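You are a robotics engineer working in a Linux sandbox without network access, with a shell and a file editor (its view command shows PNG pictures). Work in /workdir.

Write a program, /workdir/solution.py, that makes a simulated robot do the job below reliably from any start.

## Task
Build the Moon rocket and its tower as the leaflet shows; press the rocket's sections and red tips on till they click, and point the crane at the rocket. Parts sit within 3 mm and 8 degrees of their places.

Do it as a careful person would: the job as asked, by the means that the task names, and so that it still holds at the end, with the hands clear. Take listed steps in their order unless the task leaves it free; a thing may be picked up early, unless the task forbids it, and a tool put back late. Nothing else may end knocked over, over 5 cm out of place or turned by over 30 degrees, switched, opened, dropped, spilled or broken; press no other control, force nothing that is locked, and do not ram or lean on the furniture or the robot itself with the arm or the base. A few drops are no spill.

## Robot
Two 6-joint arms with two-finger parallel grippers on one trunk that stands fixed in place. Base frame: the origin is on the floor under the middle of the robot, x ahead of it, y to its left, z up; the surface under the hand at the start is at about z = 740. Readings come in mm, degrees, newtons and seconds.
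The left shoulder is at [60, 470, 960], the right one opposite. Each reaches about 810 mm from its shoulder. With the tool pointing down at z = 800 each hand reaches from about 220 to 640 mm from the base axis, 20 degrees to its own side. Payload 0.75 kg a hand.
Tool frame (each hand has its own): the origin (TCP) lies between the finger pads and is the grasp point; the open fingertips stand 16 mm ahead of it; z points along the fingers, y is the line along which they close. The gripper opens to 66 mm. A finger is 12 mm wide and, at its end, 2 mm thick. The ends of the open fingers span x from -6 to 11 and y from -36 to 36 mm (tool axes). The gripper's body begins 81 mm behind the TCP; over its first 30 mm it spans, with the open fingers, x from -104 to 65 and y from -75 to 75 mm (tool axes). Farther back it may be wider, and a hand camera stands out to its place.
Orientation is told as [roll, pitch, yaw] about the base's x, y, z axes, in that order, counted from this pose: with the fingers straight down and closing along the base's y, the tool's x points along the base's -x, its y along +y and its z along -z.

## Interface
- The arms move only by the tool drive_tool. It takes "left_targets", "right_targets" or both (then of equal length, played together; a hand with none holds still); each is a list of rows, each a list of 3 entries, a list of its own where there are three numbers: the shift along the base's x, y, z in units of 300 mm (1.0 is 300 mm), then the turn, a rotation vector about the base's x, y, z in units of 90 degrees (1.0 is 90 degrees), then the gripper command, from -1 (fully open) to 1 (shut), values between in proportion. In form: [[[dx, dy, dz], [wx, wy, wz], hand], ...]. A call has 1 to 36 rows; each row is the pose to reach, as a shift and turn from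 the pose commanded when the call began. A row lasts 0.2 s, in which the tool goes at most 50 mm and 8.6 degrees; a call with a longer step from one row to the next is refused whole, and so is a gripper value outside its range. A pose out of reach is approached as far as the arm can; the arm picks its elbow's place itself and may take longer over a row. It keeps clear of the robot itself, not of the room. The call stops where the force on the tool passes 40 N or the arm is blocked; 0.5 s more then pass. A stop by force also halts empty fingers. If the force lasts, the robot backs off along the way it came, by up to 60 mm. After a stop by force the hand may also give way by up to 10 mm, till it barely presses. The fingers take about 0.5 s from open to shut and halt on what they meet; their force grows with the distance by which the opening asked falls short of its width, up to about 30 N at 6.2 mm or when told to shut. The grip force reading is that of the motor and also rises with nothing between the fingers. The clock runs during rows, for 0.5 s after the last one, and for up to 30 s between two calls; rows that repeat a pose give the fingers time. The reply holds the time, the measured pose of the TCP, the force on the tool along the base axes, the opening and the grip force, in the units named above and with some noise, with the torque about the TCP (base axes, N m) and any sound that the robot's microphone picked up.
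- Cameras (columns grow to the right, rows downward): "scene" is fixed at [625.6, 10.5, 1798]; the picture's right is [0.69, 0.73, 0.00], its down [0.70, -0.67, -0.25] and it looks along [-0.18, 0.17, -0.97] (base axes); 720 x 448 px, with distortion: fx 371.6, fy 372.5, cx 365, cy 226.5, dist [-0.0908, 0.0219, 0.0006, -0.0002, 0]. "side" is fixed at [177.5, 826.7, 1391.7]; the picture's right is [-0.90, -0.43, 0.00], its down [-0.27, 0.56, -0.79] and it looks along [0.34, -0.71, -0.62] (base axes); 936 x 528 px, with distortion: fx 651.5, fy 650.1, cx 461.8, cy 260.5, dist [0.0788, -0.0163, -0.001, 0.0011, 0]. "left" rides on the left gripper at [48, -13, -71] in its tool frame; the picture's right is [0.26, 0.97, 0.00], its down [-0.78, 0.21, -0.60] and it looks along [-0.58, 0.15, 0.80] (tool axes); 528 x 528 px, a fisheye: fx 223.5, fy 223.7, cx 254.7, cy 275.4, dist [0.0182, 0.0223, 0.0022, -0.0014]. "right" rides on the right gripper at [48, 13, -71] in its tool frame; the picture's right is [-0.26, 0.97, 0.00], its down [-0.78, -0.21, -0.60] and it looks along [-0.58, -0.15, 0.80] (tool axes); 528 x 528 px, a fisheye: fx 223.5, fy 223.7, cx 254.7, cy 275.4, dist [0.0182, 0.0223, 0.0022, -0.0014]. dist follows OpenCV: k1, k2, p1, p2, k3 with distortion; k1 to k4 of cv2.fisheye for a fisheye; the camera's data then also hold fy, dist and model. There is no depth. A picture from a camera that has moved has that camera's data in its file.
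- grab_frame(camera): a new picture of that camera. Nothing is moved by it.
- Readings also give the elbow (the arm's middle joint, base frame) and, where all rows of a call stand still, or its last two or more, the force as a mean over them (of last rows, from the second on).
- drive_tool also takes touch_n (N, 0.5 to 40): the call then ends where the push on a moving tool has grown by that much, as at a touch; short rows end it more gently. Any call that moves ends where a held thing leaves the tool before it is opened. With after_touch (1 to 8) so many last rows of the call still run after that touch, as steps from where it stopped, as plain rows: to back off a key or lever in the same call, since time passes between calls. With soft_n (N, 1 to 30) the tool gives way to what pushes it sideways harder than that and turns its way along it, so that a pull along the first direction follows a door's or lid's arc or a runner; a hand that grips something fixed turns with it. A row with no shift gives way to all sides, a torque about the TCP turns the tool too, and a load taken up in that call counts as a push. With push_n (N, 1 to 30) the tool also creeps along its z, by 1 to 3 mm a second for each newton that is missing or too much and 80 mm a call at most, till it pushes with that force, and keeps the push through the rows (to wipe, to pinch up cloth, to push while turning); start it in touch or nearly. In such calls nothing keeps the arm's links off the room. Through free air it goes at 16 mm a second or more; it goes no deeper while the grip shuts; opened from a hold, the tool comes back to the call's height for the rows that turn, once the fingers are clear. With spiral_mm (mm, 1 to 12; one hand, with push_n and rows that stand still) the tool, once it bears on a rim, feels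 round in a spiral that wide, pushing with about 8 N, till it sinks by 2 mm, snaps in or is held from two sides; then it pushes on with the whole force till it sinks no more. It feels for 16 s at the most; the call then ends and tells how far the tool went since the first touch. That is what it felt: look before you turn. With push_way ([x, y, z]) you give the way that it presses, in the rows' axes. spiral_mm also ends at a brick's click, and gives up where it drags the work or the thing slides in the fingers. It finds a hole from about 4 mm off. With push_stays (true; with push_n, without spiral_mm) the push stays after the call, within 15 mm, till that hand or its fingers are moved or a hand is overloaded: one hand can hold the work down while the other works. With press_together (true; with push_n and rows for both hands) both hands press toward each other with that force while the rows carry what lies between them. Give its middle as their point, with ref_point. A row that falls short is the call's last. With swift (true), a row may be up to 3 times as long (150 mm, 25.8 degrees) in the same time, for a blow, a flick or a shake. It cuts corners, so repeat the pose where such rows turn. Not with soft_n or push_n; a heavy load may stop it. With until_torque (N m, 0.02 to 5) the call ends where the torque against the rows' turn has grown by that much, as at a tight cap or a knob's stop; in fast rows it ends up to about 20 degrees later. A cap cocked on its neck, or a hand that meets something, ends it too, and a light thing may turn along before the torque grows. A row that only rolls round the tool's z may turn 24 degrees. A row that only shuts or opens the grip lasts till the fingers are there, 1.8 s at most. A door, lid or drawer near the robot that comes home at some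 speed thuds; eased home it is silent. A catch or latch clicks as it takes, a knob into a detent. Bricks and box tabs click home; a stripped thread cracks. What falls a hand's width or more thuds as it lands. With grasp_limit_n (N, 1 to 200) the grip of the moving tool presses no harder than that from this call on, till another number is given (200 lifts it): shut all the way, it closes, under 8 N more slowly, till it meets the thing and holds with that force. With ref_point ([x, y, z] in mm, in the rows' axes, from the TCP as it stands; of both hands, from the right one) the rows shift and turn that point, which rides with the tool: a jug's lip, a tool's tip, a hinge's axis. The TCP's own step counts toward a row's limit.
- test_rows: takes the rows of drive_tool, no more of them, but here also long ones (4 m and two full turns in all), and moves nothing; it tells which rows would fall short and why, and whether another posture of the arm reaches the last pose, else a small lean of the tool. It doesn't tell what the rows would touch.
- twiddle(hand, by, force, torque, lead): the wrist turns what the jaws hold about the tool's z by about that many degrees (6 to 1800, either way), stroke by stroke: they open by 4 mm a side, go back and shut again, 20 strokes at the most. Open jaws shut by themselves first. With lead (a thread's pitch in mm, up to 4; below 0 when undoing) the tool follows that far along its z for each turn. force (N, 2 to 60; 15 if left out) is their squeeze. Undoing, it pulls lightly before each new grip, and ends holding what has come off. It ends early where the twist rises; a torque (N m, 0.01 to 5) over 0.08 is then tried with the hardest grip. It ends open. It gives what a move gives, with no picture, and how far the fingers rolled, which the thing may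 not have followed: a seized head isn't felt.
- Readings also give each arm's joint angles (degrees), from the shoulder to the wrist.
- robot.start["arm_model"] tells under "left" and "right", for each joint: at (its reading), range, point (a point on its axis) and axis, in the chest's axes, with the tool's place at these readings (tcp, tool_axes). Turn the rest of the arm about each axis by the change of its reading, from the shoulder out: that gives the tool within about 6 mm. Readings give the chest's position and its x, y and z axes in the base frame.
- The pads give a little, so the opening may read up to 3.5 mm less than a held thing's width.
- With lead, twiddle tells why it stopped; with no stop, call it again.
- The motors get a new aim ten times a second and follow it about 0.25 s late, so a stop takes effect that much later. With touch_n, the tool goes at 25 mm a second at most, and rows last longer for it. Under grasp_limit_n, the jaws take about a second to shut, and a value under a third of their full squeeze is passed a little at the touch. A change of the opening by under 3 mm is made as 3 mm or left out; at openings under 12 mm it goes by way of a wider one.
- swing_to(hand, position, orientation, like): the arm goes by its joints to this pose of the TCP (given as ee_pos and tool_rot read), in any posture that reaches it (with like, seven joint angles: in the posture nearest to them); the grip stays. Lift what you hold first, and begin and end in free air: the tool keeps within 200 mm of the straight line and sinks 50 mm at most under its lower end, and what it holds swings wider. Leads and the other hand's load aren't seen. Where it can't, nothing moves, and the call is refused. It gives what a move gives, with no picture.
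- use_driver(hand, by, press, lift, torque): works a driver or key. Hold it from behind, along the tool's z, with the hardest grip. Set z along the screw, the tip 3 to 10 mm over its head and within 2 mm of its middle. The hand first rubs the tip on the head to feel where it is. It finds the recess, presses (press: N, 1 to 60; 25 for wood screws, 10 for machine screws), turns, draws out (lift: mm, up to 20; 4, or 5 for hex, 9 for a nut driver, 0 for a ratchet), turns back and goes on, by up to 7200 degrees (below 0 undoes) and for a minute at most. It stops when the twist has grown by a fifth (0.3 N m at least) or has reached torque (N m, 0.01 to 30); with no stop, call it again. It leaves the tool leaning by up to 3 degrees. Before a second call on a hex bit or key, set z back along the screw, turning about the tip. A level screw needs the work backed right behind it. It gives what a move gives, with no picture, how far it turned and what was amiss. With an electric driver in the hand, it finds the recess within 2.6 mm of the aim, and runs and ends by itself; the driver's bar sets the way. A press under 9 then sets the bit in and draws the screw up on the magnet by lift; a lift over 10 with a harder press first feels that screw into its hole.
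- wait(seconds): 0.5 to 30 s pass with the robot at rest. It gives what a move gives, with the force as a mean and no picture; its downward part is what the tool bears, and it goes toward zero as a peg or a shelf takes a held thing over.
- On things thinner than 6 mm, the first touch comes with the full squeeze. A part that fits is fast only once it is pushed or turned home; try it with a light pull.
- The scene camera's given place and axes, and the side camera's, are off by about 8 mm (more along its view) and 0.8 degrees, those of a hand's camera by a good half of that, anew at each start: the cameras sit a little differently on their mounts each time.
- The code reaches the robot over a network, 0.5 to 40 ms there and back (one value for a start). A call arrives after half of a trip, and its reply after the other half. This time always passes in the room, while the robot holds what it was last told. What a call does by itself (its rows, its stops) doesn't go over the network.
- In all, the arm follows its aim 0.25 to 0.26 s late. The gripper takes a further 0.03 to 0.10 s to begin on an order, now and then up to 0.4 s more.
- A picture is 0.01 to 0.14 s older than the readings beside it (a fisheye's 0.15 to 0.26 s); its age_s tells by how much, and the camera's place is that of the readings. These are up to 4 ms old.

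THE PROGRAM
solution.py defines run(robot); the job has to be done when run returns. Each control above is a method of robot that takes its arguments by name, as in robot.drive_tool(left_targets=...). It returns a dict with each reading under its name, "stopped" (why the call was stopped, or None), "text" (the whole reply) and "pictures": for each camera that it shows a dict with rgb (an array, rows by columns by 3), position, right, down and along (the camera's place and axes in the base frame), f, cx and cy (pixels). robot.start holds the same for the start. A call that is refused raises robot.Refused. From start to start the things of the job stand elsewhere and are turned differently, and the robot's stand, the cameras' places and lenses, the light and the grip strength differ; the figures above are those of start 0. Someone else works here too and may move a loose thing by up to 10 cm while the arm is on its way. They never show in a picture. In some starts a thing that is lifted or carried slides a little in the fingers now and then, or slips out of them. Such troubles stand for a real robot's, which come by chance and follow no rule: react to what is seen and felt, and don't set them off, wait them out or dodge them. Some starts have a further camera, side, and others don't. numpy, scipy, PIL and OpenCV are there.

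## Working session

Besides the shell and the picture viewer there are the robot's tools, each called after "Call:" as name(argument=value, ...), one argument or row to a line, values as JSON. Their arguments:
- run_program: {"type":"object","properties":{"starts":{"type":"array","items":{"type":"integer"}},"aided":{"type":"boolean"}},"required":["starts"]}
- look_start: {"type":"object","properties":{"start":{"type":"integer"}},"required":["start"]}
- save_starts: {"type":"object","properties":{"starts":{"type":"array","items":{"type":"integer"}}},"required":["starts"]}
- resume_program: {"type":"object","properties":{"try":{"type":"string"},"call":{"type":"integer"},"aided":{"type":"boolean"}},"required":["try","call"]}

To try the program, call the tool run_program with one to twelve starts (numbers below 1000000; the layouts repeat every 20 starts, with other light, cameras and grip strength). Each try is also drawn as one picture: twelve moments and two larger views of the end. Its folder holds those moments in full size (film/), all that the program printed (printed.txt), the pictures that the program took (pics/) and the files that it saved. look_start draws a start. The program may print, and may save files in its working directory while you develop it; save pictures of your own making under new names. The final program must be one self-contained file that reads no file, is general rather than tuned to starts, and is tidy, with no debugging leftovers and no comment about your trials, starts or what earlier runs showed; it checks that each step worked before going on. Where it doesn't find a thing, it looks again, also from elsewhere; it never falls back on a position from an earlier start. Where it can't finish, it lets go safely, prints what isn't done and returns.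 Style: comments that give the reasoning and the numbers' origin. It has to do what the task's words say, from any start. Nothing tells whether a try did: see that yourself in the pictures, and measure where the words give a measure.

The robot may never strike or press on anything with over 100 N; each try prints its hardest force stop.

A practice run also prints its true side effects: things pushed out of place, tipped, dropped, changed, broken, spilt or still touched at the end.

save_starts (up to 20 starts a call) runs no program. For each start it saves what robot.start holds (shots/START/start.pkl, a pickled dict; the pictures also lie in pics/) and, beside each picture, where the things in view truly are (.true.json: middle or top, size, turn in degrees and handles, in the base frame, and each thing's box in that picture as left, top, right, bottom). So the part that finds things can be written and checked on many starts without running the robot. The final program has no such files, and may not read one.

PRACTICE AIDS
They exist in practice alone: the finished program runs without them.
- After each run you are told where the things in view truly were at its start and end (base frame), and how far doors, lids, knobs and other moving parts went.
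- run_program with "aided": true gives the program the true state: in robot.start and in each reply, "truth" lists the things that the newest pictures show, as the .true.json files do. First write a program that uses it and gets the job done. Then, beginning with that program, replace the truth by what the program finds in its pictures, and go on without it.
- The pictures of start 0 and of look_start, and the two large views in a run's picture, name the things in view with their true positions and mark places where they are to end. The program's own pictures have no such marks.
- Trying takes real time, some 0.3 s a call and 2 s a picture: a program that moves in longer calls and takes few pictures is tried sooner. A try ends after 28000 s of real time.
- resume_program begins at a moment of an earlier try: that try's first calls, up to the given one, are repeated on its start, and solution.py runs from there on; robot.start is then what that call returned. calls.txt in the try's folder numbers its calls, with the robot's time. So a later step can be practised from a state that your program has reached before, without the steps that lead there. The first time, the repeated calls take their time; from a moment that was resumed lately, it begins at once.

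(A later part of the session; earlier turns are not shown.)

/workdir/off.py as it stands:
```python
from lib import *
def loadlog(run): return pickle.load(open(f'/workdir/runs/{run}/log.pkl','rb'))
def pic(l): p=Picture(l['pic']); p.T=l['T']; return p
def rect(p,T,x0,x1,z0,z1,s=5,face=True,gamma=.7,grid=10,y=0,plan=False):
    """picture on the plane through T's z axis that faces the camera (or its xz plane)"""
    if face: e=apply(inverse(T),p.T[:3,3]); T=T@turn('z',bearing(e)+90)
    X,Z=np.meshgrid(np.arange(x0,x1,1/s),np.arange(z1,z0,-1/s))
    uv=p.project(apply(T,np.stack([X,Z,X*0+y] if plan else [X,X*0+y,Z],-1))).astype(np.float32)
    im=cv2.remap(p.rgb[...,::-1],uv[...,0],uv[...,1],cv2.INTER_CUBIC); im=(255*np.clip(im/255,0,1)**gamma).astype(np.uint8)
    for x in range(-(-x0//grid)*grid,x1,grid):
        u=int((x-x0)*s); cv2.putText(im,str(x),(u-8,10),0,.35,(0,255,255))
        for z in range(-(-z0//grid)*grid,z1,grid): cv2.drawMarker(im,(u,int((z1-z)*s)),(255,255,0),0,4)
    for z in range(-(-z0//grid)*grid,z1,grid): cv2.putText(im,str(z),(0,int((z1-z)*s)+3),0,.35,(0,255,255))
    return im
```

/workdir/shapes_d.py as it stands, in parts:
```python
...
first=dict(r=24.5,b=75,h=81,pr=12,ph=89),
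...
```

Call:
run_program(
  starts=[2,12],
  aided=true,
)

```text
start 2: the program ran to its end; ended at 445 s after 305 calls; force stops 0; side effects: none; picture: runs/009_start2/film.png
truly, at the start (base frame, mm): launch pad middle [420.0, 47.0, 758.0], turned 136.0 degrees; tail section middle [390.0, 395.0, 765.0], turned -93.0 degrees; red tail fin middle [282.0, 389.0, 761.0], turned -93.0 degrees; red tail fin middle [277.0, 294.0, 761.0], turned -93.0 degrees; red tail fin middle [323.0, 387.0, 761.0], turned -93.0 degrees; red tail fin middle [319.0, 292.0, 761.0], turned -93.0 degrees; strap-on booster middle [481.0, 316.0, 797.0], turned -93.0 degrees; tower section middle [485.0, -230.0, 800.0], turned -90.0 degrees; strap-on booster middle [479.0, 256.0, 797.0], turned -93.0 degrees; tower section middle [485.0, -290.0, 800.0], turned -90.0 degrees; yellow crane middle [395.0, -282.0, 759.0], turned -38.0 degrees; first stage middle [482.0, 391.0, 788.0], turned -93.0 degrees; black interstage ring middle [298.0, -153.0, 756.0], turned -90.0 degrees; second stage middle [482.0, -153.0, 776.0], turned -90.0 degrees; third stage middle [390.0, -145.0, 767.0], turned -90.0 degrees; silver capsule middle [298.0, -227.0, 761.0], turned -90.0 degrees
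truly, at the end (base frame, mm): launch pad middle [418.0, 48.0, 758.0], turned 136.0 degrees; tail section middle [389.0, 76.0, 783.0], turned -179.0 degrees; red tail fin middle [430.0, 78.0, 779.0], turned 5.0 degrees; red tail fin middle [389.0, 117.0, 779.0], turned 91.0 degrees; red tail fin middle [349.0, 75.0, 779.0], turned -179.0 degrees; red tail fin middle [390.0, 35.0, 779.0], turned -88.0 degrees; strap-on booster middle [358.0, 107.0, 815.0], turned -136.0 degrees; tower section middle [485.0, -230.0, 800.0], turned -90.0 degrees; strap-on booster middle [481.0, 29.0, 775.0], turned 49.0 degrees; tower section middle [485.0, -290.0, 800.0], turned -90.0 degrees; yellow crane middle [395.0, -282.0, 759.0], turned -38.0 degrees; first stage middle [389.0, 76.0, 841.0], turned -143.0 degrees; black interstage ring middle [298.0, -153.0, 756.0], turned -90.0 degrees; second stage middle [482.0, -153.0, 776.0], turned -90.0 degrees; third stage middle [390.0, -145.0, 767.0], turned -90.0 degrees; silver capsule middle [298.0, -227.0, 761.0], turned -90.0 degrees
ooster pad 0.92 520 part 0.68 148 arm [ 0.87 -0.75  0.51] [ 0.19 -0.03 -0.14] inhand [0.18 0.47 0.08] [-0.3   0.13  0.  ]
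  look near_booster pad 0.90 494 part 0.48 179 arm [-0.36 -0.08  0.02] [ 0.1  -0.04  0.03] inhand [-0.18  0.74 -0.68] [-0.59  0.53  0.01]
  near booster [-0.91  5.26 32.44  1.03  0.54 -0.15] F [-2.3  3.3  9.1] w 24.2 None []
  fix booster [-0.39 11.84 31.04  2.74 -0.03 -0.05] F [ 4.3 -6.5 20.4] w 24.2 None []
  fix booster [-0.31  9.9  30.    2.35 -0.15  0.25] F [ 6.6 -6.6 26.3] w 24.2 None []
  fix booster [-0.03  1.39 21.51  0.86 -0.06 -0.22] F [ 4.  -4.2 28. ] w 24.4 None []
  fix booster [-0.6  -2.88 13.   -0.65  0.36  0.1 ] F [ 2.6 -1.6 26.6] w 24.4 None []
  look near2_booster pad 0.89 412 part 0.42 137 arm [ 0.43 -0.11  0.34] [ 0.05 -0.01  0.01] inhand [-0.49  0.04  0.17] [ 0.2   1.13 -0.  ]
  near2 booster [-1.4  -2.17 13.17 -1.77  0.08  0.11] F [ 2.6 -1.6 26.6] w 24.4 None []
  down booster [-0.59  4.32 10.    0.73 -0.07  0.3 ] F [10.1 -9.6 26. ] w 24.2 None []
  look down_booster pad 0.93 407 part 0.33 131 arm [ 0.29  0.06 -0.06] [ 0.05 -0.02 -0.  ] inhand [-0.17 -0.24  0.42] [-0.1  -0.22  0.  ]
  down booster [-1.13  4.56  9.53  0.92  0.09  0.24] F [10.1 -9.6 26. ] w 24.2 None []
  push {'spiral_mm': 4} 16.9s booster [-0.48  0.33  5.06 -4.06  0.02  0.02] F [0.1 0.6 9.7] w 24.2 None ['the left tool went since the first touch: [2.9, -3.3, -4.3]']
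  look push_booster pad 0.86 408 part 0.35 138 arm [ 0.3  -0.53  0.2 ] [ 0.01  0.06 -0.04] inhand [2.44 1.89 1.4 ] [-2.55  2.06  0.07]
  push booster [-2.66 -2.02  3.97 -6.37  2.43 -0.1 ] F [0.1 0.6 9.7] w 24.2 None ['the left tool went since the first touch: [2.9, -3.3, -4.3]']
  push {} 2.5s booster [-2.69  7.18  0.1  -4.58  2.38  0.04] F [ 5.5 -6.8 14.6] w 24.2 None []
  look push_booster pad 0.88 400 part 0.40 163 arm [ 0.33  0.28 -0.19] [0.09 0.05 0.12] inhand [ 2.35 -1.25 -1.79] [ 1.92 -1.08 -0.08]
  push booster [-2.01  4.78  1.74 -3.46  0.51  0.18] F [ 5.5 -6.8 14.6] w 24.2 None []
  open booster [-1.9   4.92  1.72 -3.39  0.54  0.21] F [ 2.4 -3.2 -0.3] w 38.3 None ["left hand out of reach, approached as far as the arm can: row 1 (row 1: the arm can't take that pose from this posture; short by 0.0 mm and 4.0 degrees)"]
  rise [-9.45 11.22  0.7 ] lead [-4.91 -0.44  0.65 -0.1   2.25  3.67]
  look after_booster pad 0.87 544 part 0.27 227 arm [ 0.39 -0.7   0.45] [ 0.04 -0.02 -0.11] inhand [ 2.33 -1.4   6.71] [-0.4  -0.56  0.  ]
  RESULT booster [-1.28 -2.4   6.71 -0.58  0.37  0.  ]

start 12: the program ran to its end; ended at 423 s after 297 calls; force stops 0; side effects: none; picture: runs/009_start12/film.png
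truly, at the start (base frame, mm): launch pad middle [410.0, 101.0, 758.0], turned -172.0 degrees; tail section middle [388.0, 457.0, 765.0], turned -87.0 degrees; red tail fin middle [280.0, 441.0, 761.0], turned -87.0 degrees; red tail fin middle [284.0, 346.0, 761.0], turned -87.0 degrees; red tail fin middle [322.0, 443.0, 761.0], turned -87.0 degrees; red tail fin middle [326.0, 348.0, 761.0], turned -87.0 degrees; strap-on booster middle [486.0, 386.0, 797.0], turned -87.0 degrees; tower section middle [485.0, -180.0, 800.0], turned -90.0 degrees; strap-on booster middle [489.0, 327.0, 797.0], turned -87.0 degrees; tower section middle [485.0, -240.0, 800.0], turned -90.0 degrees; yellow crane middle [385.0, -203.0, 759.0], turned -90.0 degrees; first stage middle [479.0, 461.0, 788.0], turned -87.0 degrees; black interstage ring middle [298.0, -103.0, 756.0], turned -90.0 degrees; second stage middle [482.0, -103.0, 776.0], turned -90.0 degrees; third stage middle [390.0, -95.0, 767.0], turned -90.0 degrees; silver capsule middle [298.0, -177.0, 761.0], turned -90.0 degrees
truly, at the end (base frame, mm): launch pad middle [410.0, 101.0, 758.0], turned -172.0 degrees; tail section middle [370.0, 96.0, 783.0], turned -127.0 degrees; red tail fin middle [338.0, 121.0, 779.0], turned 143.0 degrees; red tail fin middle [396.0, 128.0, 779.0], turned 51.0 degrees; red tail fin middle [403.0, 71.0, 779.0], turned -37.0 degrees; red tail fin middle [345.0, 64.0, 779.0], turned -129.0 degrees; strap-on booster middle [327.0, 89.0, 815.0], turned -82.0 degrees; tower section middle [485.0, -180.0, 800.0], turned -90.0 degrees; strap-on booster middle [415.0, 102.0, 815.0], turned -81.0 degrees; tower section middle [485.0, -240.0, 800.0], turned -90.0 degrees; yellow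 crane middle [385.0, -203.0, 759.0], turned -90.0 degrees; first stage middle [370.0, 96.0, 841.0], turned -138.0 degrees; black interstage ring middle [298.0, -103.0, 756.0], turned -90.0 degrees; second stage middle [482.0, -103.0, 776.0], turned -90.0 degrees; third stage middle [390.0, -95.0, 767.0], turned -90.0 degrees; silver capsule middle [298.0, -177.0, 761.0], turned -90.0 degrees
 156 arm [-0.19  0.03  0.35] [-0.22 -0.06  0.12] inhand [-0.21 -0.17 -0.35] [ 0.12 -0.21  0.01]
  look near_booster pad 0.91 414 part 0.66 136 arm [-0.38  0.27  0.28] [-0.08 -0.04  0.06] inhand [-0.05 -0.15  0.21] [0.12 0.01 0.  ]
  near booster [-2.07 -2.13 17.91 -0.37 -0.1   0.21] F [-4.1  4.9  1.2] w 24.5 None []
  fix booster [ 0.42  2.05 14.13  0.31 -0.07 -0.11] F [-3.   2.4 -0.1] w 24.5 None []
  fix booster [-2.6  -2.17 14.47 -0.36  0.58 -0.12] F [ 2.  -0.7 -1.5] w 24.5 None []
  fix booster [ 0.06 -1.59 15.52 -0.28  0.09 -0.01] F [ 0.2  1.  -2. ] w 24.5 None []
  fix booster [ 3.66  2.7  15.72  0.38 -0.63  0.07] F [ 4.7 -4.7 -1.9] w 24.5 None []
  look near2_booster pad 0.92 409 part 0.69 150 arm [-0.1  -0.15 -0.05] [-0.06 -0.08 -0.05] inhand [-0.03 -0.05 -0.27] [ 0.01 -0.08  0.  ]
  near2 booster [ 4.11  2.61 15.96  0.54 -0.77  0.01] F [ 4.7 -4.7 -1.9] w 24.5 None []
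  down booster [ 2.05  2.69 13.24  0.62 -0.52 -0.  ] F [ 0.1 -0.1  8.3] w 24.5 None []
  look down_booster pad 0.91 406 part 0.69 149 arm [-0.21 -0.02  0.22] [ 0.   -0.03 -0.01] inhand [ 0.04 -0.17 -0.22] [ 0.09 -0.01  0.  ]
  down booster [ 2.4   2.62 13.54  0.7  -0.67 -0.02] F [ 0.1 -0.1  8.3] w 24.5 None []
  push {'spiral_mm': 4} 6.0s booster [ 0.88  1.52 -0.82  0.51 -0.67 -0.29] F [0.5 0.2 1.7] w 24.5 stopped in row 9 (left hand): it sank and bears again, or is held from two sides; the commanded pose is now the measured one ['the left tool went since the first touch: [-1.1, 1.3, -14.2]', 'stopped in row 9 (left hand): it sank and bears again, or is held from two sides; the commanded pose is now the measured one']
  look push_booster pad 0.92 338 part 0.63 111 arm [ 0.28  0.07 -0.08] [ 0.01 -0.05 -0.04] inhand [ 0.57  1.   -0.26] [-0.67  0.44 -0.01]
  push booster [ 0.07  1.05 -0.56  0.17 -0.02 -0.31] F [0.5 0.2 1.7] w 24.5 stopped in row 9 (left hand): it sank and bears again, or is held from two sides; the commanded pose is now the measured one ['the left tool went since the first touch: [-1.1, 1.3, -14.2]', 'stopped in row 9 (left hand): it sank and bears again, or is held from two sides; the commanded pose is now the measured one']
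  open booster [ 0.14  1.07 -0.7   0.06 -0.06 -0.33] F [-0.5 -0.4 -0.1] w 37.4 None []
  rise [-1.07  1.12 28.31] lead [ 0.22 -0.61 -0.51  0.65  1.6  -0.58]
  look after_booster pad 0.88 732 part 0.49 137 arm [-0.23 -0.    0.12] [-0.13  0.06  0.1 ] inhand [-0.06  1.4  -0.93] [ 0.99 -0.12  0.  ]
  RESULT booster [ 1.4  -0.02 -0.93 -0.17 -0.98  0.  ]
```

```bash
cd /workdir
for s in 2 12; do echo == $s; grep -E "^  (near2|down|push|slide|RESULT|rise)" runs/009_start$s/printed.txt | uniq -w 8 | sed -e 's/stopped in row [0-9]* (left hand): //' -e 's/; the commanded pose is now the measured one//g' -e "s/, 'stopped in row.*//" -e "s/the left tool went since the first touch/went/" | cut -c1-230 | head -42; done
```

```text
== 2
  near2 tail [-0.3   0.38 13.33  0.16 -0.22 -0.22] F [ 2.5 -0.6 -1.7] w 58.5 None []
  down tail [ 0.1   1.03  4.69  0.37  0.02 -0.07] F [ 0.9 -0.1  1.2] w 58.5 None []
  push {} 2.5s tail [-0.21  1.44 -0.92  0.52  0.04 -0.13] F [-4.9  6.8 15.8] w 58.7 None []
  push tail [-0.2   0.5  -0.51 -0.24  0.13  0.09] F [-4.9  6.8 15.8] w 58.7 None []
  rise [-4.91  5.37 15.95] lead [-0.13 -2.89 -1.83 -0.36  1.72  0.19]
  RESULT tail [-0.29  0.33 -0.63 -0.47  0.22  0.02]
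  near2 fin [ 0.38 -0.98 37.57  0.18 -0.48  0.61] F [-3.1  2.6  0.8] w 2.9 None []
  down fin [-0.53  0.19 29.6  -0.03  0.09  0.09] F [0.3 0.3 1.2] w 2.9 None []
  slide fin [-0.22 -0.08  2.98  0.1   0.65  0.03] F [ 1.5 -0.7  0.8] w 2.9 None []
  rise [-4.51  6.19 24.11] lead [ 0.3  -0.17  0.18 -1.51 -1.16  1.15]
  RESULT fin [-0.34 -0.55 -0.9   0.19  0.25 -2.25]
  near2 fin [-0.11  1.21 35.77 -0.07 -0.06 -0.37] F [ 3.4 -6.1 -1.8] w 2.9 None []
  down fin [ 0.12 -0.39 30.27  0.16 -0.11  0.24] F [0.9 0.8 0.8] w 2.9 None []
  slide fin [ 0.4  -0.71  4.22  0.41 -0.2   0.08] F [ 0.3 -0.5  1.5] w 2.9 None []
  rise [-4.39  5.08 21.86] lead [-0.24 -2.14  2.98  1.64 -3.99 -1.35]
  RESULT fin [ 0.59 -0.4  -1.53 -0.74  0.18 -1.01]
  near2 fin [-0.12  0.32 35.33  0.06  0.15  0.18] F [ 4.4 -5.3 -1.3] w 2.9 None []
  down fin [-0.36  0.23 31.94 -0.09 -0.02  0.01] F [1.  0.  4.4] w 2.9 None []
  push {'spiral_mm': 4} 19.5s fin [ 0.05 -1.49 -1.66 -0.73 -0.86 -0.81] F [ 8.9 -3.6  6.3] w 2.9 None ['went: [-0.2, -0.8, -0.3]']
  push fin [ 0.02 -1.54 -1.55 -0.68 -0.66 -2.39] F [ 8.9 -3.6  6.3] w 2.9 None ['went: [-0.2, -0.8, -0.3]']
  rise [-10.15   3.98  18.67] lead [ 1.24 -3.43 -0.81 -2.82  2.27  1.84]
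  RESULT fin [ 0.48 -0.21 -1.43 -0.38 -0.04 -0.15]
  near2 fin [ 1.45  0.44 37.48  0.42 -0.65  0.23] F [-0.8  0.8 -1.5] w 2.9 None []
  down fin [-0.06 -0.02 29.89 -0.11  0.31  0.19] F [ 0.6 -0.7  1.8] w 2.9 None []
  slide fin [-0.3   0.83  2.58 -0.28  0.42  0.05] F [ 0.7 -0.2  2.3] w 2.9 None []
  rise [-4.31  4.11 25.57] lead [ 0.41 -0.72  1.74  1.72 -4.08 -1.11]
  RESULT fin [-1.99 -1.08  5.02 -2.57 -1.31  1.56]
  near2 first [-1.03  0.42 11.74 -0.02 -0.   -0.02] F [ 3.3 -4.7  0. ] w 48.2 None []
  down first [0.87 0.37 3.37 0.25 0.04 0.14] F [0.5 0.1 0.8] w 48.2 None []
  push {} 2.5s first [-0.24  5.86 -0.57  2.06  0.26  0.07] F [-3.8  6.4 25.9] w 48.2 None ['heard: snap']
  push first [-2.06  2.07 -0.3  -0.94  1.   -0.02] F [-3.8  6.4 25.9] w 48.2 None ['heard: snap']
  rise [-6.17  5.92 -1.85] lead [ 0.09 -2.53 -2.12 -1.06  3.37  0.59]
  RESULT first [-0.44  0.17 -0.14  0.4  -0.16  0.  ]
  near2 booster [-0.35 -0.16 15.29 -0.01  0.26  0.36] F [ 0.8  0.2 -0.2] w 24.4 None []
  down booster [ 0.33 -0.12  8.21 -0.03  0.19 -0.21] F [-1.   0.2  1.7] w 24.4 None []
  push {} 2.5s booster [ 0.39  5.71 -0.09  1.28 -0.19 -0.39] F [-0.5 -0.1 16.2] w 24.4 None []
  push booster [-1.45  8.31  1.2   2.85  1.05 -0.46] F [-0.5 -0.1 16.2] w 24.4 None []
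  push {} 2.6s booster [-1.29  8.14  1.3   2.84  1.04 -0.35] F [-1.9  1.2 16.9] w 24.4 None []
  push booster [-2.59  8.58  1.08  2.96  1.7  -0.46] F [-1.9  1.2 16.9] w 24.4 None []
  rise [-6.65  8.43 12.52] lead [ 0.31 -1.15 -1.61 -0.38  2.01  0.08]
  RESULT booster [ 0.05 -0.05  0.27  0.07  0.26  0.  ]
  near2 booster [-1.4  -2.17 13.17 -1.77  0.08  0.11] F [ 2.6 -1.6 26.6] w 24.4 None []
== 12
  near2 tail [-0.11  0.02 15.09 -0.27 -0.02  0.23] F [ 0.2 -1.   0.8] w 58.8 None []
  down tail [-0.48 -0.13  2.1   0.08  0.25 -0.18] F [ 2.  -1.6  0.6] w 58.8 None []
  push {} 2.5s tail [-0.61  1.21 -0.75  0.65  0.05 -0.19] F [-2.8  4.1 15.2] w 58.8 None []
  push tail [ 0.11  0.93 -0.44  0.39  0.13 -0.14] F [-2.8  4.1 15.2] w 58.8 None []
  rise [-6.03  7.74 15.91] lead [-0.02 -2.91 -2.16 -0.9   2.05  0.43]
  RESULT tail [ 0.36 -0.01 -0.76 -0.26  0.02 -0.04]
  near2 fin [ 0.25  1.97 37.84  0.09  0.15  0.19] F [ 2.  -2.7 -2.2] w 2.8 None []
  down fin [-1.06 -0.43 30.56  0.05 -0.    0.02] F [ 0.7 -1.3  1.7] w 2.8 None []
  slide fin [-0.69 -0.71  3.41  0.13 -0.09 -0.24] F [ 0.9 -1.3  1.5] w 3.1 None []
  rise [-2.88  6.06 24.  ] lead [-0.42 -0.86  0.88  1.7  -1.37 -1.06]
  RESULT fin [ 0.23 -0.99 -1.29 -0.   -0.79 -2.24]
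  near2 fin [ 1.09  0.32 37.36  0.26 -0.12 -0.16] F [-1.6  2.4 -0.9] w 2.8 None []
  down fin [ 1.84 -0.58 33.15 -0.09 -0.32 -0.1 ] F [ 2.  -2.7  6.4] w 2.8 None []
  push {'spiral_mm': 4} 8.1s fin [ 2.54  0.35 -1.09 -0.87 -4.56  0.09] F [-1.8  0.8  2.5] w 3.1 it sank and bears again, or is held from two sides ['went: [-0.6, 2.4, -34.0]'
  push fin [ 2.48 -0.09 -0.79 -1.24 -4.79  0.87] F [-1.8  0.8  2.5] w 3.1 it sank and bears again, or is held from two sides ['went: [-0.6, 2.4, -34.0]'
  rise [-2.49  3.14 27.28] lead [ 0.81 -0.47 -5.45 -1.98  8.17  1.42]
  RESULT fin [ 0.16  0.12 -0.33  0.26  0.74  0.  ]
  near2 fin [-0.9   1.31 36.34  0.35 -0.07 -0.07] F [ 3.2 -3.1 -2.1] w 2.8 None []
  down fin [-0.51 -0.63 33.58 -0.3   0.29 -0.3 ] F [-2.   1.3  5.3] w 2.8 None []
  push {'spiral_mm': 4} 5.0s fin [ 0.44 -2.07 -0.2  -1.1   0.38 -0.63] F [-1.  -0.6  4.2] w 3.1 it sank and bears again, or is held from two sides ['went: [0.8, 0.6, -33.4]'
  push fin [-0.3  -1.73 -0.03 -0.27  0.82 -0.78] F [-1.  -0.6  4.2] w 3.1 it sank and bears again, or is held from two sides ['went: [0.8, 0.6, -33.4]'
  rise [-2.33  3.15 29.73] lead [-0.64 -3.4   0.9   2.18  1.14 -2.24]
  RESULT fin [-0.18 -1.47  1.81  0.16  0.37 -0.93]
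  near2 fin [-0.02 -0.31 36.59 -0.12 -0.46  0.07] F [-2.   2.3  1.2] w 2.8 None []
  down fin [-0.37 -1.27 27.56 -0.12  0.18 -0.15] F [0.9 0.  1.3] w 2.8 None []
  slide fin [-0.09 -0.25  2.15  0.07  0.72 -0.27] F [ 1.5 -1.6  1.4] w 2.8 None []
  rise [-4.44  5.36 26.63] lead [ 0.78 -0.82  1.56 -2.22 -3.52  2.11]
  RESULT fin [-0.54 -0.21 -3.02  0.54  0.8   0.09]
  near2 first [-0.65 -0.2  13.05  0.18 -0.03  0.25] F [ 0.6 -0.5  0.4] w 48.3 None []
  down first [-1.08 -0.26  1.23 -0.2   0.04 -0.11] F [-0.6  0.8  0.4] w 48.3 None []
  push {} 2.5s first [-0.26  4.9  -0.21  1.3   0.09 -0.14] F [-4.6  5.6 25.7] w 48.3 None ['heard: snap']
  push first [-0.08  1.22  0.17 -1.24  0.21 -0.13] F [-4.6  5.6 25.7] w 48.3 None ['heard: snap']
  rise [-5.48  7.08  4.03] lead [-0.33 -2.44 -1.22  0.26  2.46 -0.03]
  RESULT first [-0.32  0.13 -0.02  0.41 -0.03  0.  ]
  near2 booster [ 1.63  0.88 14.16  0.24 -0.43  0.44] F [ 3.5 -5.1 -2.1] w 24.5 None []
  down booster [-0.2   0.25  9.15  0.21 -0.28  0.33] F [-0.4 -1.   0.7] w 24.5 None []
  push {} 2.6s booster [ 1.58  1.53 -0.82  0.56 -0.75  0.14] F [-1.8  3.  15.6] w 24.5 None []
  push booster [ 0.75  0.28 -0.49 -0.26 -0.2   0.11] F [-1.8  3.  15.6] w 24.5 None []
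  rise [-4.8   6.13 16.81] lead [ 0.84 -1.86 -0.69 -1.91  0.95  1.81]
  RESULT booster [ 1.    0.02  0.09  0.07 -0.23 -0.  ]
  near2 booster [ 4.11  2.61 15.96  0.54 -0.77  0.01] F [ 4.7 -4.7 -1.9] w 24.5 None []
  down booster [ 2.05  2.69 13.24  0.62 -0.52 -0.  ] F [ 0.1 -0.1  8.3] w 24.5 None []
```

View /workdir/runs/009_start2/film.png

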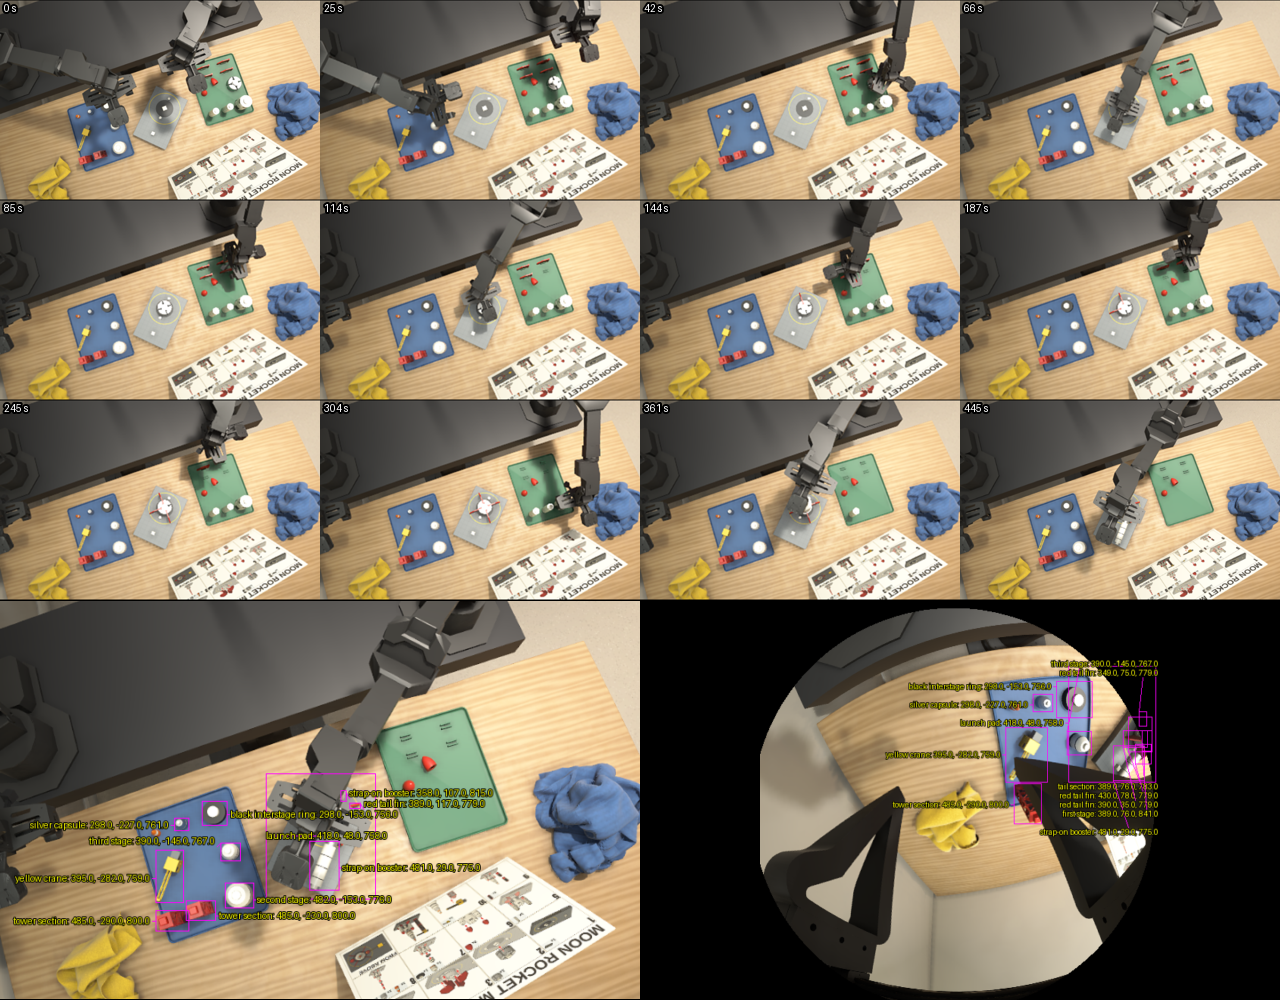

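```bash
cd /workdir; wc -l src/*.py ex/*.py *.py; cat src/a_geom.py src/b_solids.py
```

```text
   114 src/a_geom.py
   168 src/b_solids.py
    92 src/c_models.py
   220 src/d_vision.py
   149 src/e_arm.py
    83 src/f_rig.py
    88 ex/common.py
    25 ex/fric.py
    12 ex/fric2.py
    44 ex/ins.py
    18 ex/servo.py
    31 ex/show.py
    66 ba.py
     4 build.py
    25 cam.py
    38 exlib.py
    14 lib.py
    20 mont.py
    14 off.py
    18 plot.py
    38 shapes_d.py
   970 solution.py
    37 t.py
     7 truth.py
  2295 total
import itertools

import cv2
import numpy as np
from scipy.ndimage import gaussian_filter1d
from scipy.optimize import least_squares
from scipy.spatial import ConvexHull
from scipy.spatial.transform import Rotation


# ------------------------------------------------------------------ poses
# A pose is a 4 x 4 matrix; lengths are in mm, angles in degrees unless noted.

def pose(place=(0, 0, 0), axes=None):
    T = np.eye(4)
    T[:3, 3] = place
    if axes is not None:
        T[:3, :3] = axes
    return T


def shift(x=0.0, y=0.0, z=0.0):
    return pose((x, y, z))


def rotation(vector):
    """The matrix of a rotation vector in radians."""
    return cv2.Rodrigues(np.asarray(vector, float))[0]


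def rotation_vector(matrix):
    return Rotation.from_matrix(matrix).as_rotvec()


def turn(axis, angle):
    return pose(axes=rotation(np.eye(3)["xyz".index(axis)] * np.radians(angle)))


def upright(x, y, z, yaw=0.0):
    return shift(x, y, z) @ turn("z", yaw)


def inverse(T):
    return pose(-T[:3, :3].T @ T[:3, 3], T[:3, :3].T)


def apply(T, points):
    return np.asarray(points, float) @ T[:3, :3].T + T[:3, 3]


def nudge(T, step):
    """Shifts a pose by step[:3] and turns it about its origin by step[3:] (radians, outer axes)."""
    return pose(T[:3, 3] + step[:3], rotation(step[3:]) @ T[:3, :3])


def gap(T, U):
    """The step that nudges T onto U."""
    return np.r_[U[:3, 3] - T[:3, 3], rotation_vector(U[:3, :3] @ T[:3, :3].T)]


def norm(v):
    return np.linalg.norm(v, axis=-1)


def unit(v):
    return v / (norm(v)[..., None] + 1e-12)


def bearing(v):
    return np.degrees(np.arctan2(v[1], v[0]))


def yaw_of(T):
    return bearing(T[:2, 0])


def lean_of(T):
    return np.degrees(np.arccos(np.clip(T[2, 2], -1, 1)))


def wrap(angle, period=360.0):
    return (angle + period / 2) % period - period / 2


def spread(x=0.0, y=0.0, z=0.0, roll=0.0, pitch=0.0, yaw=0.0):
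    """Standard deviations (mm, degrees) as a matrix whose columns are the free steps of a pose."""
    sigma = np.r_[x, y, z, np.radians([roll, pitch, yaw])]
    return np.diag(sigma)[:, sigma > 0]




class Frame:
    """Something with a pose T, which may ride on a parent."""

    def __init__(self, T, parent=None):
        self.parent = parent
        self.T = T

    @property
    def T(self):
        return self.local if self.parent is None else self.parent.T @ self.local

    @T.setter
    def T(self, T):
        self.local = T if self.parent is None else inverse(self.parent.T) @ T

    def attach(self, parent):
        T = self.T
        self.parent = parent
        self.T = T

    def rides(self, other):
        return self is other or (self.parent is not None and self.parent.rides(other))
# ------------------------------------------------------------------ solids
# Things are modelled as convex solids. Rays cast at them tell which edges a
# camera sees and what colours lie on both sides of each edge.

# Rough colours (RGB), and how far a picture may differ from them: bare metal
# mirrors its surroundings, and past the table anything may be behind an edge.
PAINTS = {
    "wood": (220, 180, 130, 1.3), "green": (95, 150, 110, 1), "blue": (80, 110, 165, 1),
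    "grey": (150, 152, 155, 1), "slate": (92, 92, 95, 1), "white": (225, 222, 212, 1),
    "black": (45, 45, 45, 1.5), "red": (190, 45, 35, 1), "orange": (215, 95, 35, 1),
    "yellow": (220, 185, 60, 1), "steel": (190, 190, 192, 1.5), "mirror": (120, 120, 115, 3),
    "hand": (30, 27, 22, 1.5), "slot": (60, 65, 60, 2), "lattice": (110, 45, 40, 2),
    "unknown": (170, 160, 145, 3),
}
PAINT = {name: index for index, name in enumerate(PAINTS)}
PAINT_LOG = np.log([paint[:3] for paint in PAINTS.values()])
PAINT_SLACK = np.array([paint[3] for paint in PAINTS.values()], float)
STEP, DARK_LINE, YELLOW_LINE = range(3)


def segment(a, b, spacing=1.5):
    """Points along a straight edge, with their tangents."""
    a, b = np.asarray(a, float), np.asarray(b, float)
    count = max(1, int(round(norm(b - a) / spacing)))
    along = (np.arange(count)[:, None] + 0.5) / count
    return a + along * (b - a), np.tile(unit(b - a), (count, 1))


def circle(x, y, z, radius, spacing=1.5):
    count = max(12, 4 * int(round(radius * np.pi / 2 / spacing)))
    angle = (np.arange(count) + 0.5) * 2 * np.pi / count
    cos, sin = np.cos(angle), np.sin(angle)
    return np.c_[x + radius * cos, y + radius * sin, z + 0 * cos], np.c_[-sin, cos, 0 * cos]


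class Cone:
    """An upright cylinder or cone frustum."""

    def __init__(self, z0, z1, r0, r1, paint, top=None, x=0.0, y=0.0):
        self.z0, self.z1, self.r0, self.r1 = z0, z1, r0, r1
        self.slope = (r1 - r0) / (z1 - z0)
        self.axis = np.array([x, y, 0.0])
        self.paint, self.top = PAINT[paint], PAINT[top or paint]
        self.rims = [circle(x, y, z0, r0), circle(x, y, z1, r1)]
        self.corners = np.vstack([points for points, _ in self.rims])

    def edges(self, eye):
        x, y, z = eye - self.axis
        cos = (self.r0 + self.slope * (z - self.z0)) / (np.hypot(x, y) + 1e-9)
        if abs(cos) >= 1:
            return self.rims
        angles = np.arctan2(y, x) + np.array([-1, 1]) * np.arccos(cos)
        return self.rims + [
            segment(self.axis + (self.r0 * c, self.r0 * s, self.z0), self.axis + (self.r1 * c, self.r1 * s, self.z1))
            for c, s in zip(np.cos(angles), np.sin(angles))]

    def hit(self, eye, rays):
        """Distance (inf for a miss), surface normal and paint where each ray enters."""
        eye = eye - self.axis
        dz = np.where(abs(rays[:, 2]) < 1e-9, 1e-9, rays[:, 2])
        ends = np.sort(np.c_[(self.z0 - eye[2]) / dz, (self.z1 - eye[2]) / dz])
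        radius, growth = self.r0 + self.slope * (eye[2] - self.z0), self.slope * dz
        a = rays[:, 0] ** 2 + rays[:, 1] ** 2 - growth ** 2 + 1e-12
        b = rays[:, :2] @ eye[:2] - radius * growth
        square = b * b - a * (eye[:2] @ eye[:2] - radius ** 2)
        root = np.sqrt(np.maximum(square, 0))
        # A ray steeper than the wall (a < 0) crosses it only once.
        enter = np.where((a > 0) | (growth > 0), (-b - root) / a, -np.inf)
        leave = np.where((a > 0) | (growth < 0), (-b + root) / a, np.inf)
        flat = ends[:, 0] > enter
        depth = np.maximum(enter, ends[:, 0])
        normal = np.c_[unit(eye[:2] + depth[:, None] * rays[:, :2]), np.full(len(rays), -self.slope)]
        normal = np.where(flat[:, None], np.outer(-np.sign(dz), (0, 0, 1)), unit(normal))
        met = (square > 0) & (depth > 0) & (depth < np.minimum(leave, ends[:, 1]))
        return np.where(met, depth, np.inf), normal, np.where(flat, self.top, self.paint)

    def distance(self, points):
        """A lower bound of the distance from the solid; negative inside."""
        z = points[:, 2]
        wall = norm(points[:, :2] - self.axis[:2]) - self.r0 - self.slope * (np.clip(z, self.z0, self.z1) - self.z0)
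        return np.maximum(wall / np.hypot(1, self.slope), np.maximum(self.z0 - z, z - self.z1))


class Hull:
    """The convex hull of some corners."""

    def __init__(self, corners, paint, top=None):
        self.corners = np.array(corners, float)
        hull = ConvexHull(self.corners)
        self.planes = hull.equations[np.unique(hull.equations.round(5), axis=0, return_index=True)[1]]
        self.paints = np.where(self.planes[:, 2] > 0.7, PAINT[top or paint], PAINT[paint])
        creases = {tuple(sorted(np.delete(face, k)))
                   for i, face in enumerate(hull.simplices) for k, j in enumerate(hull.neighbors[i])
                   if hull.equations[i, :3] @ hull.equations[j, :3] < 0.999}
        self.creases = [segment(*self.corners[list(pair)]) for pair in sorted(creases)]

    def edges(self, eye):
        return self.creases

    def hit(self, eye, rays):
        height = self.planes[:, :3] @ eye + self.planes[:, 3]
        rate = rays @ self.planes[:, :3].T + 1e-12
        cross = -height / rate
        enter = np.where(rate < 0, cross, -np.inf)
        face, depth = enter.argmax(1), enter.max(1)
        met = (depth > 0) & (depth < np.where(rate > 0, cross, np.inf).min(1))
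        return np.where(met, depth, np.inf), self.planes[face, :3], self.paints[face]

    def distance(self, points):
        return (points @ self.planes[:, :3].T + self.planes[:, 3]).max(1)


def box(x0, x1, y0, y1, z0, z1, paint, top=None, yaw=0.0):
    return Hull(apply(turn("z", yaw), list(itertools.product((x0, x1), (y0, y1), (z0, z1)))), paint, top)


def lathe(*rings):
    """Cones through rings (z, radius, paint of the wall below this ring[, paint of its top])."""
    return [Cone(low[0], high[0], low[1], high[1], *high[2:])
            for low, high in zip(rings, rings[1:]) if high[0] > low[0]]


class Shape:
    """Solids, and painted lines on them as (points, tangents, kind).

    Of a rounded shape only the outline counts, since its own creases show no sharp edges."""

    def __init__(self, solids, lines=(), rounded=False):
        self.solids, self.lines, self.rounded = solids, list(lines), rounded
        corners = np.vstack([solid.corners for solid in solids])
        self.low, self.high = corners.min(0), corners.max(0)
        self.middle = (self.low + self.high) / 2
        self.radius = norm(corners - self.middle).max()

    def distance(self, points):
        return np.min([solid.distance(points) for solid in self.solids], axis=0)


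class Body(Frame):
    """A shape at a pose."""

    def __init__(self, name, shape, T, parent=None):
        super().__init__(T, parent)
        self.name, self.shape = name, shape

    def distance(self, points):
        return self.shape.distance(apply(inverse(self.T), points))


def cast(bodies, eye, rays):
    """For each ray the first thing met: distance, body index (-1: the table or beyond), normal, paint."""
    table = np.where(rays[:, 2] < -1e-3, (TABLE_Z - eye[2]) / np.minimum(rays[:, 2], -1e-3), 1e4)
    depth, index = table + 2, np.full(len(rays), -1)
    normal = np.tile((0.0, 0.0, 1.0), (len(rays), 1))
    paint = np.where(table < 450, PAINT["wood"], PAINT["unknown"])
    for i, body in enumerate(bodies):
        T = body.T
        local_eye, axes, middle = apply(inverse(T), eye), T[:3, :3], apply(T, body.shape.middle) - eye
        near = np.flatnonzero(middle @ middle - np.maximum(rays @ middle, 0) ** 2 < body.shape.radius ** 2)
        local_rays = rays[near] @ axes
        for solid in body.shape.solids if len(near) else ():
            d, n, p = solid.hit(local_eye, local_rays)
            first = d < depth[near]
            at = near[first]
            depth[at], index[at], normal[at], paint[at] = d[first], i, n[first] @ axes.T, p[first]
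    return depth, index, normal, paint
```

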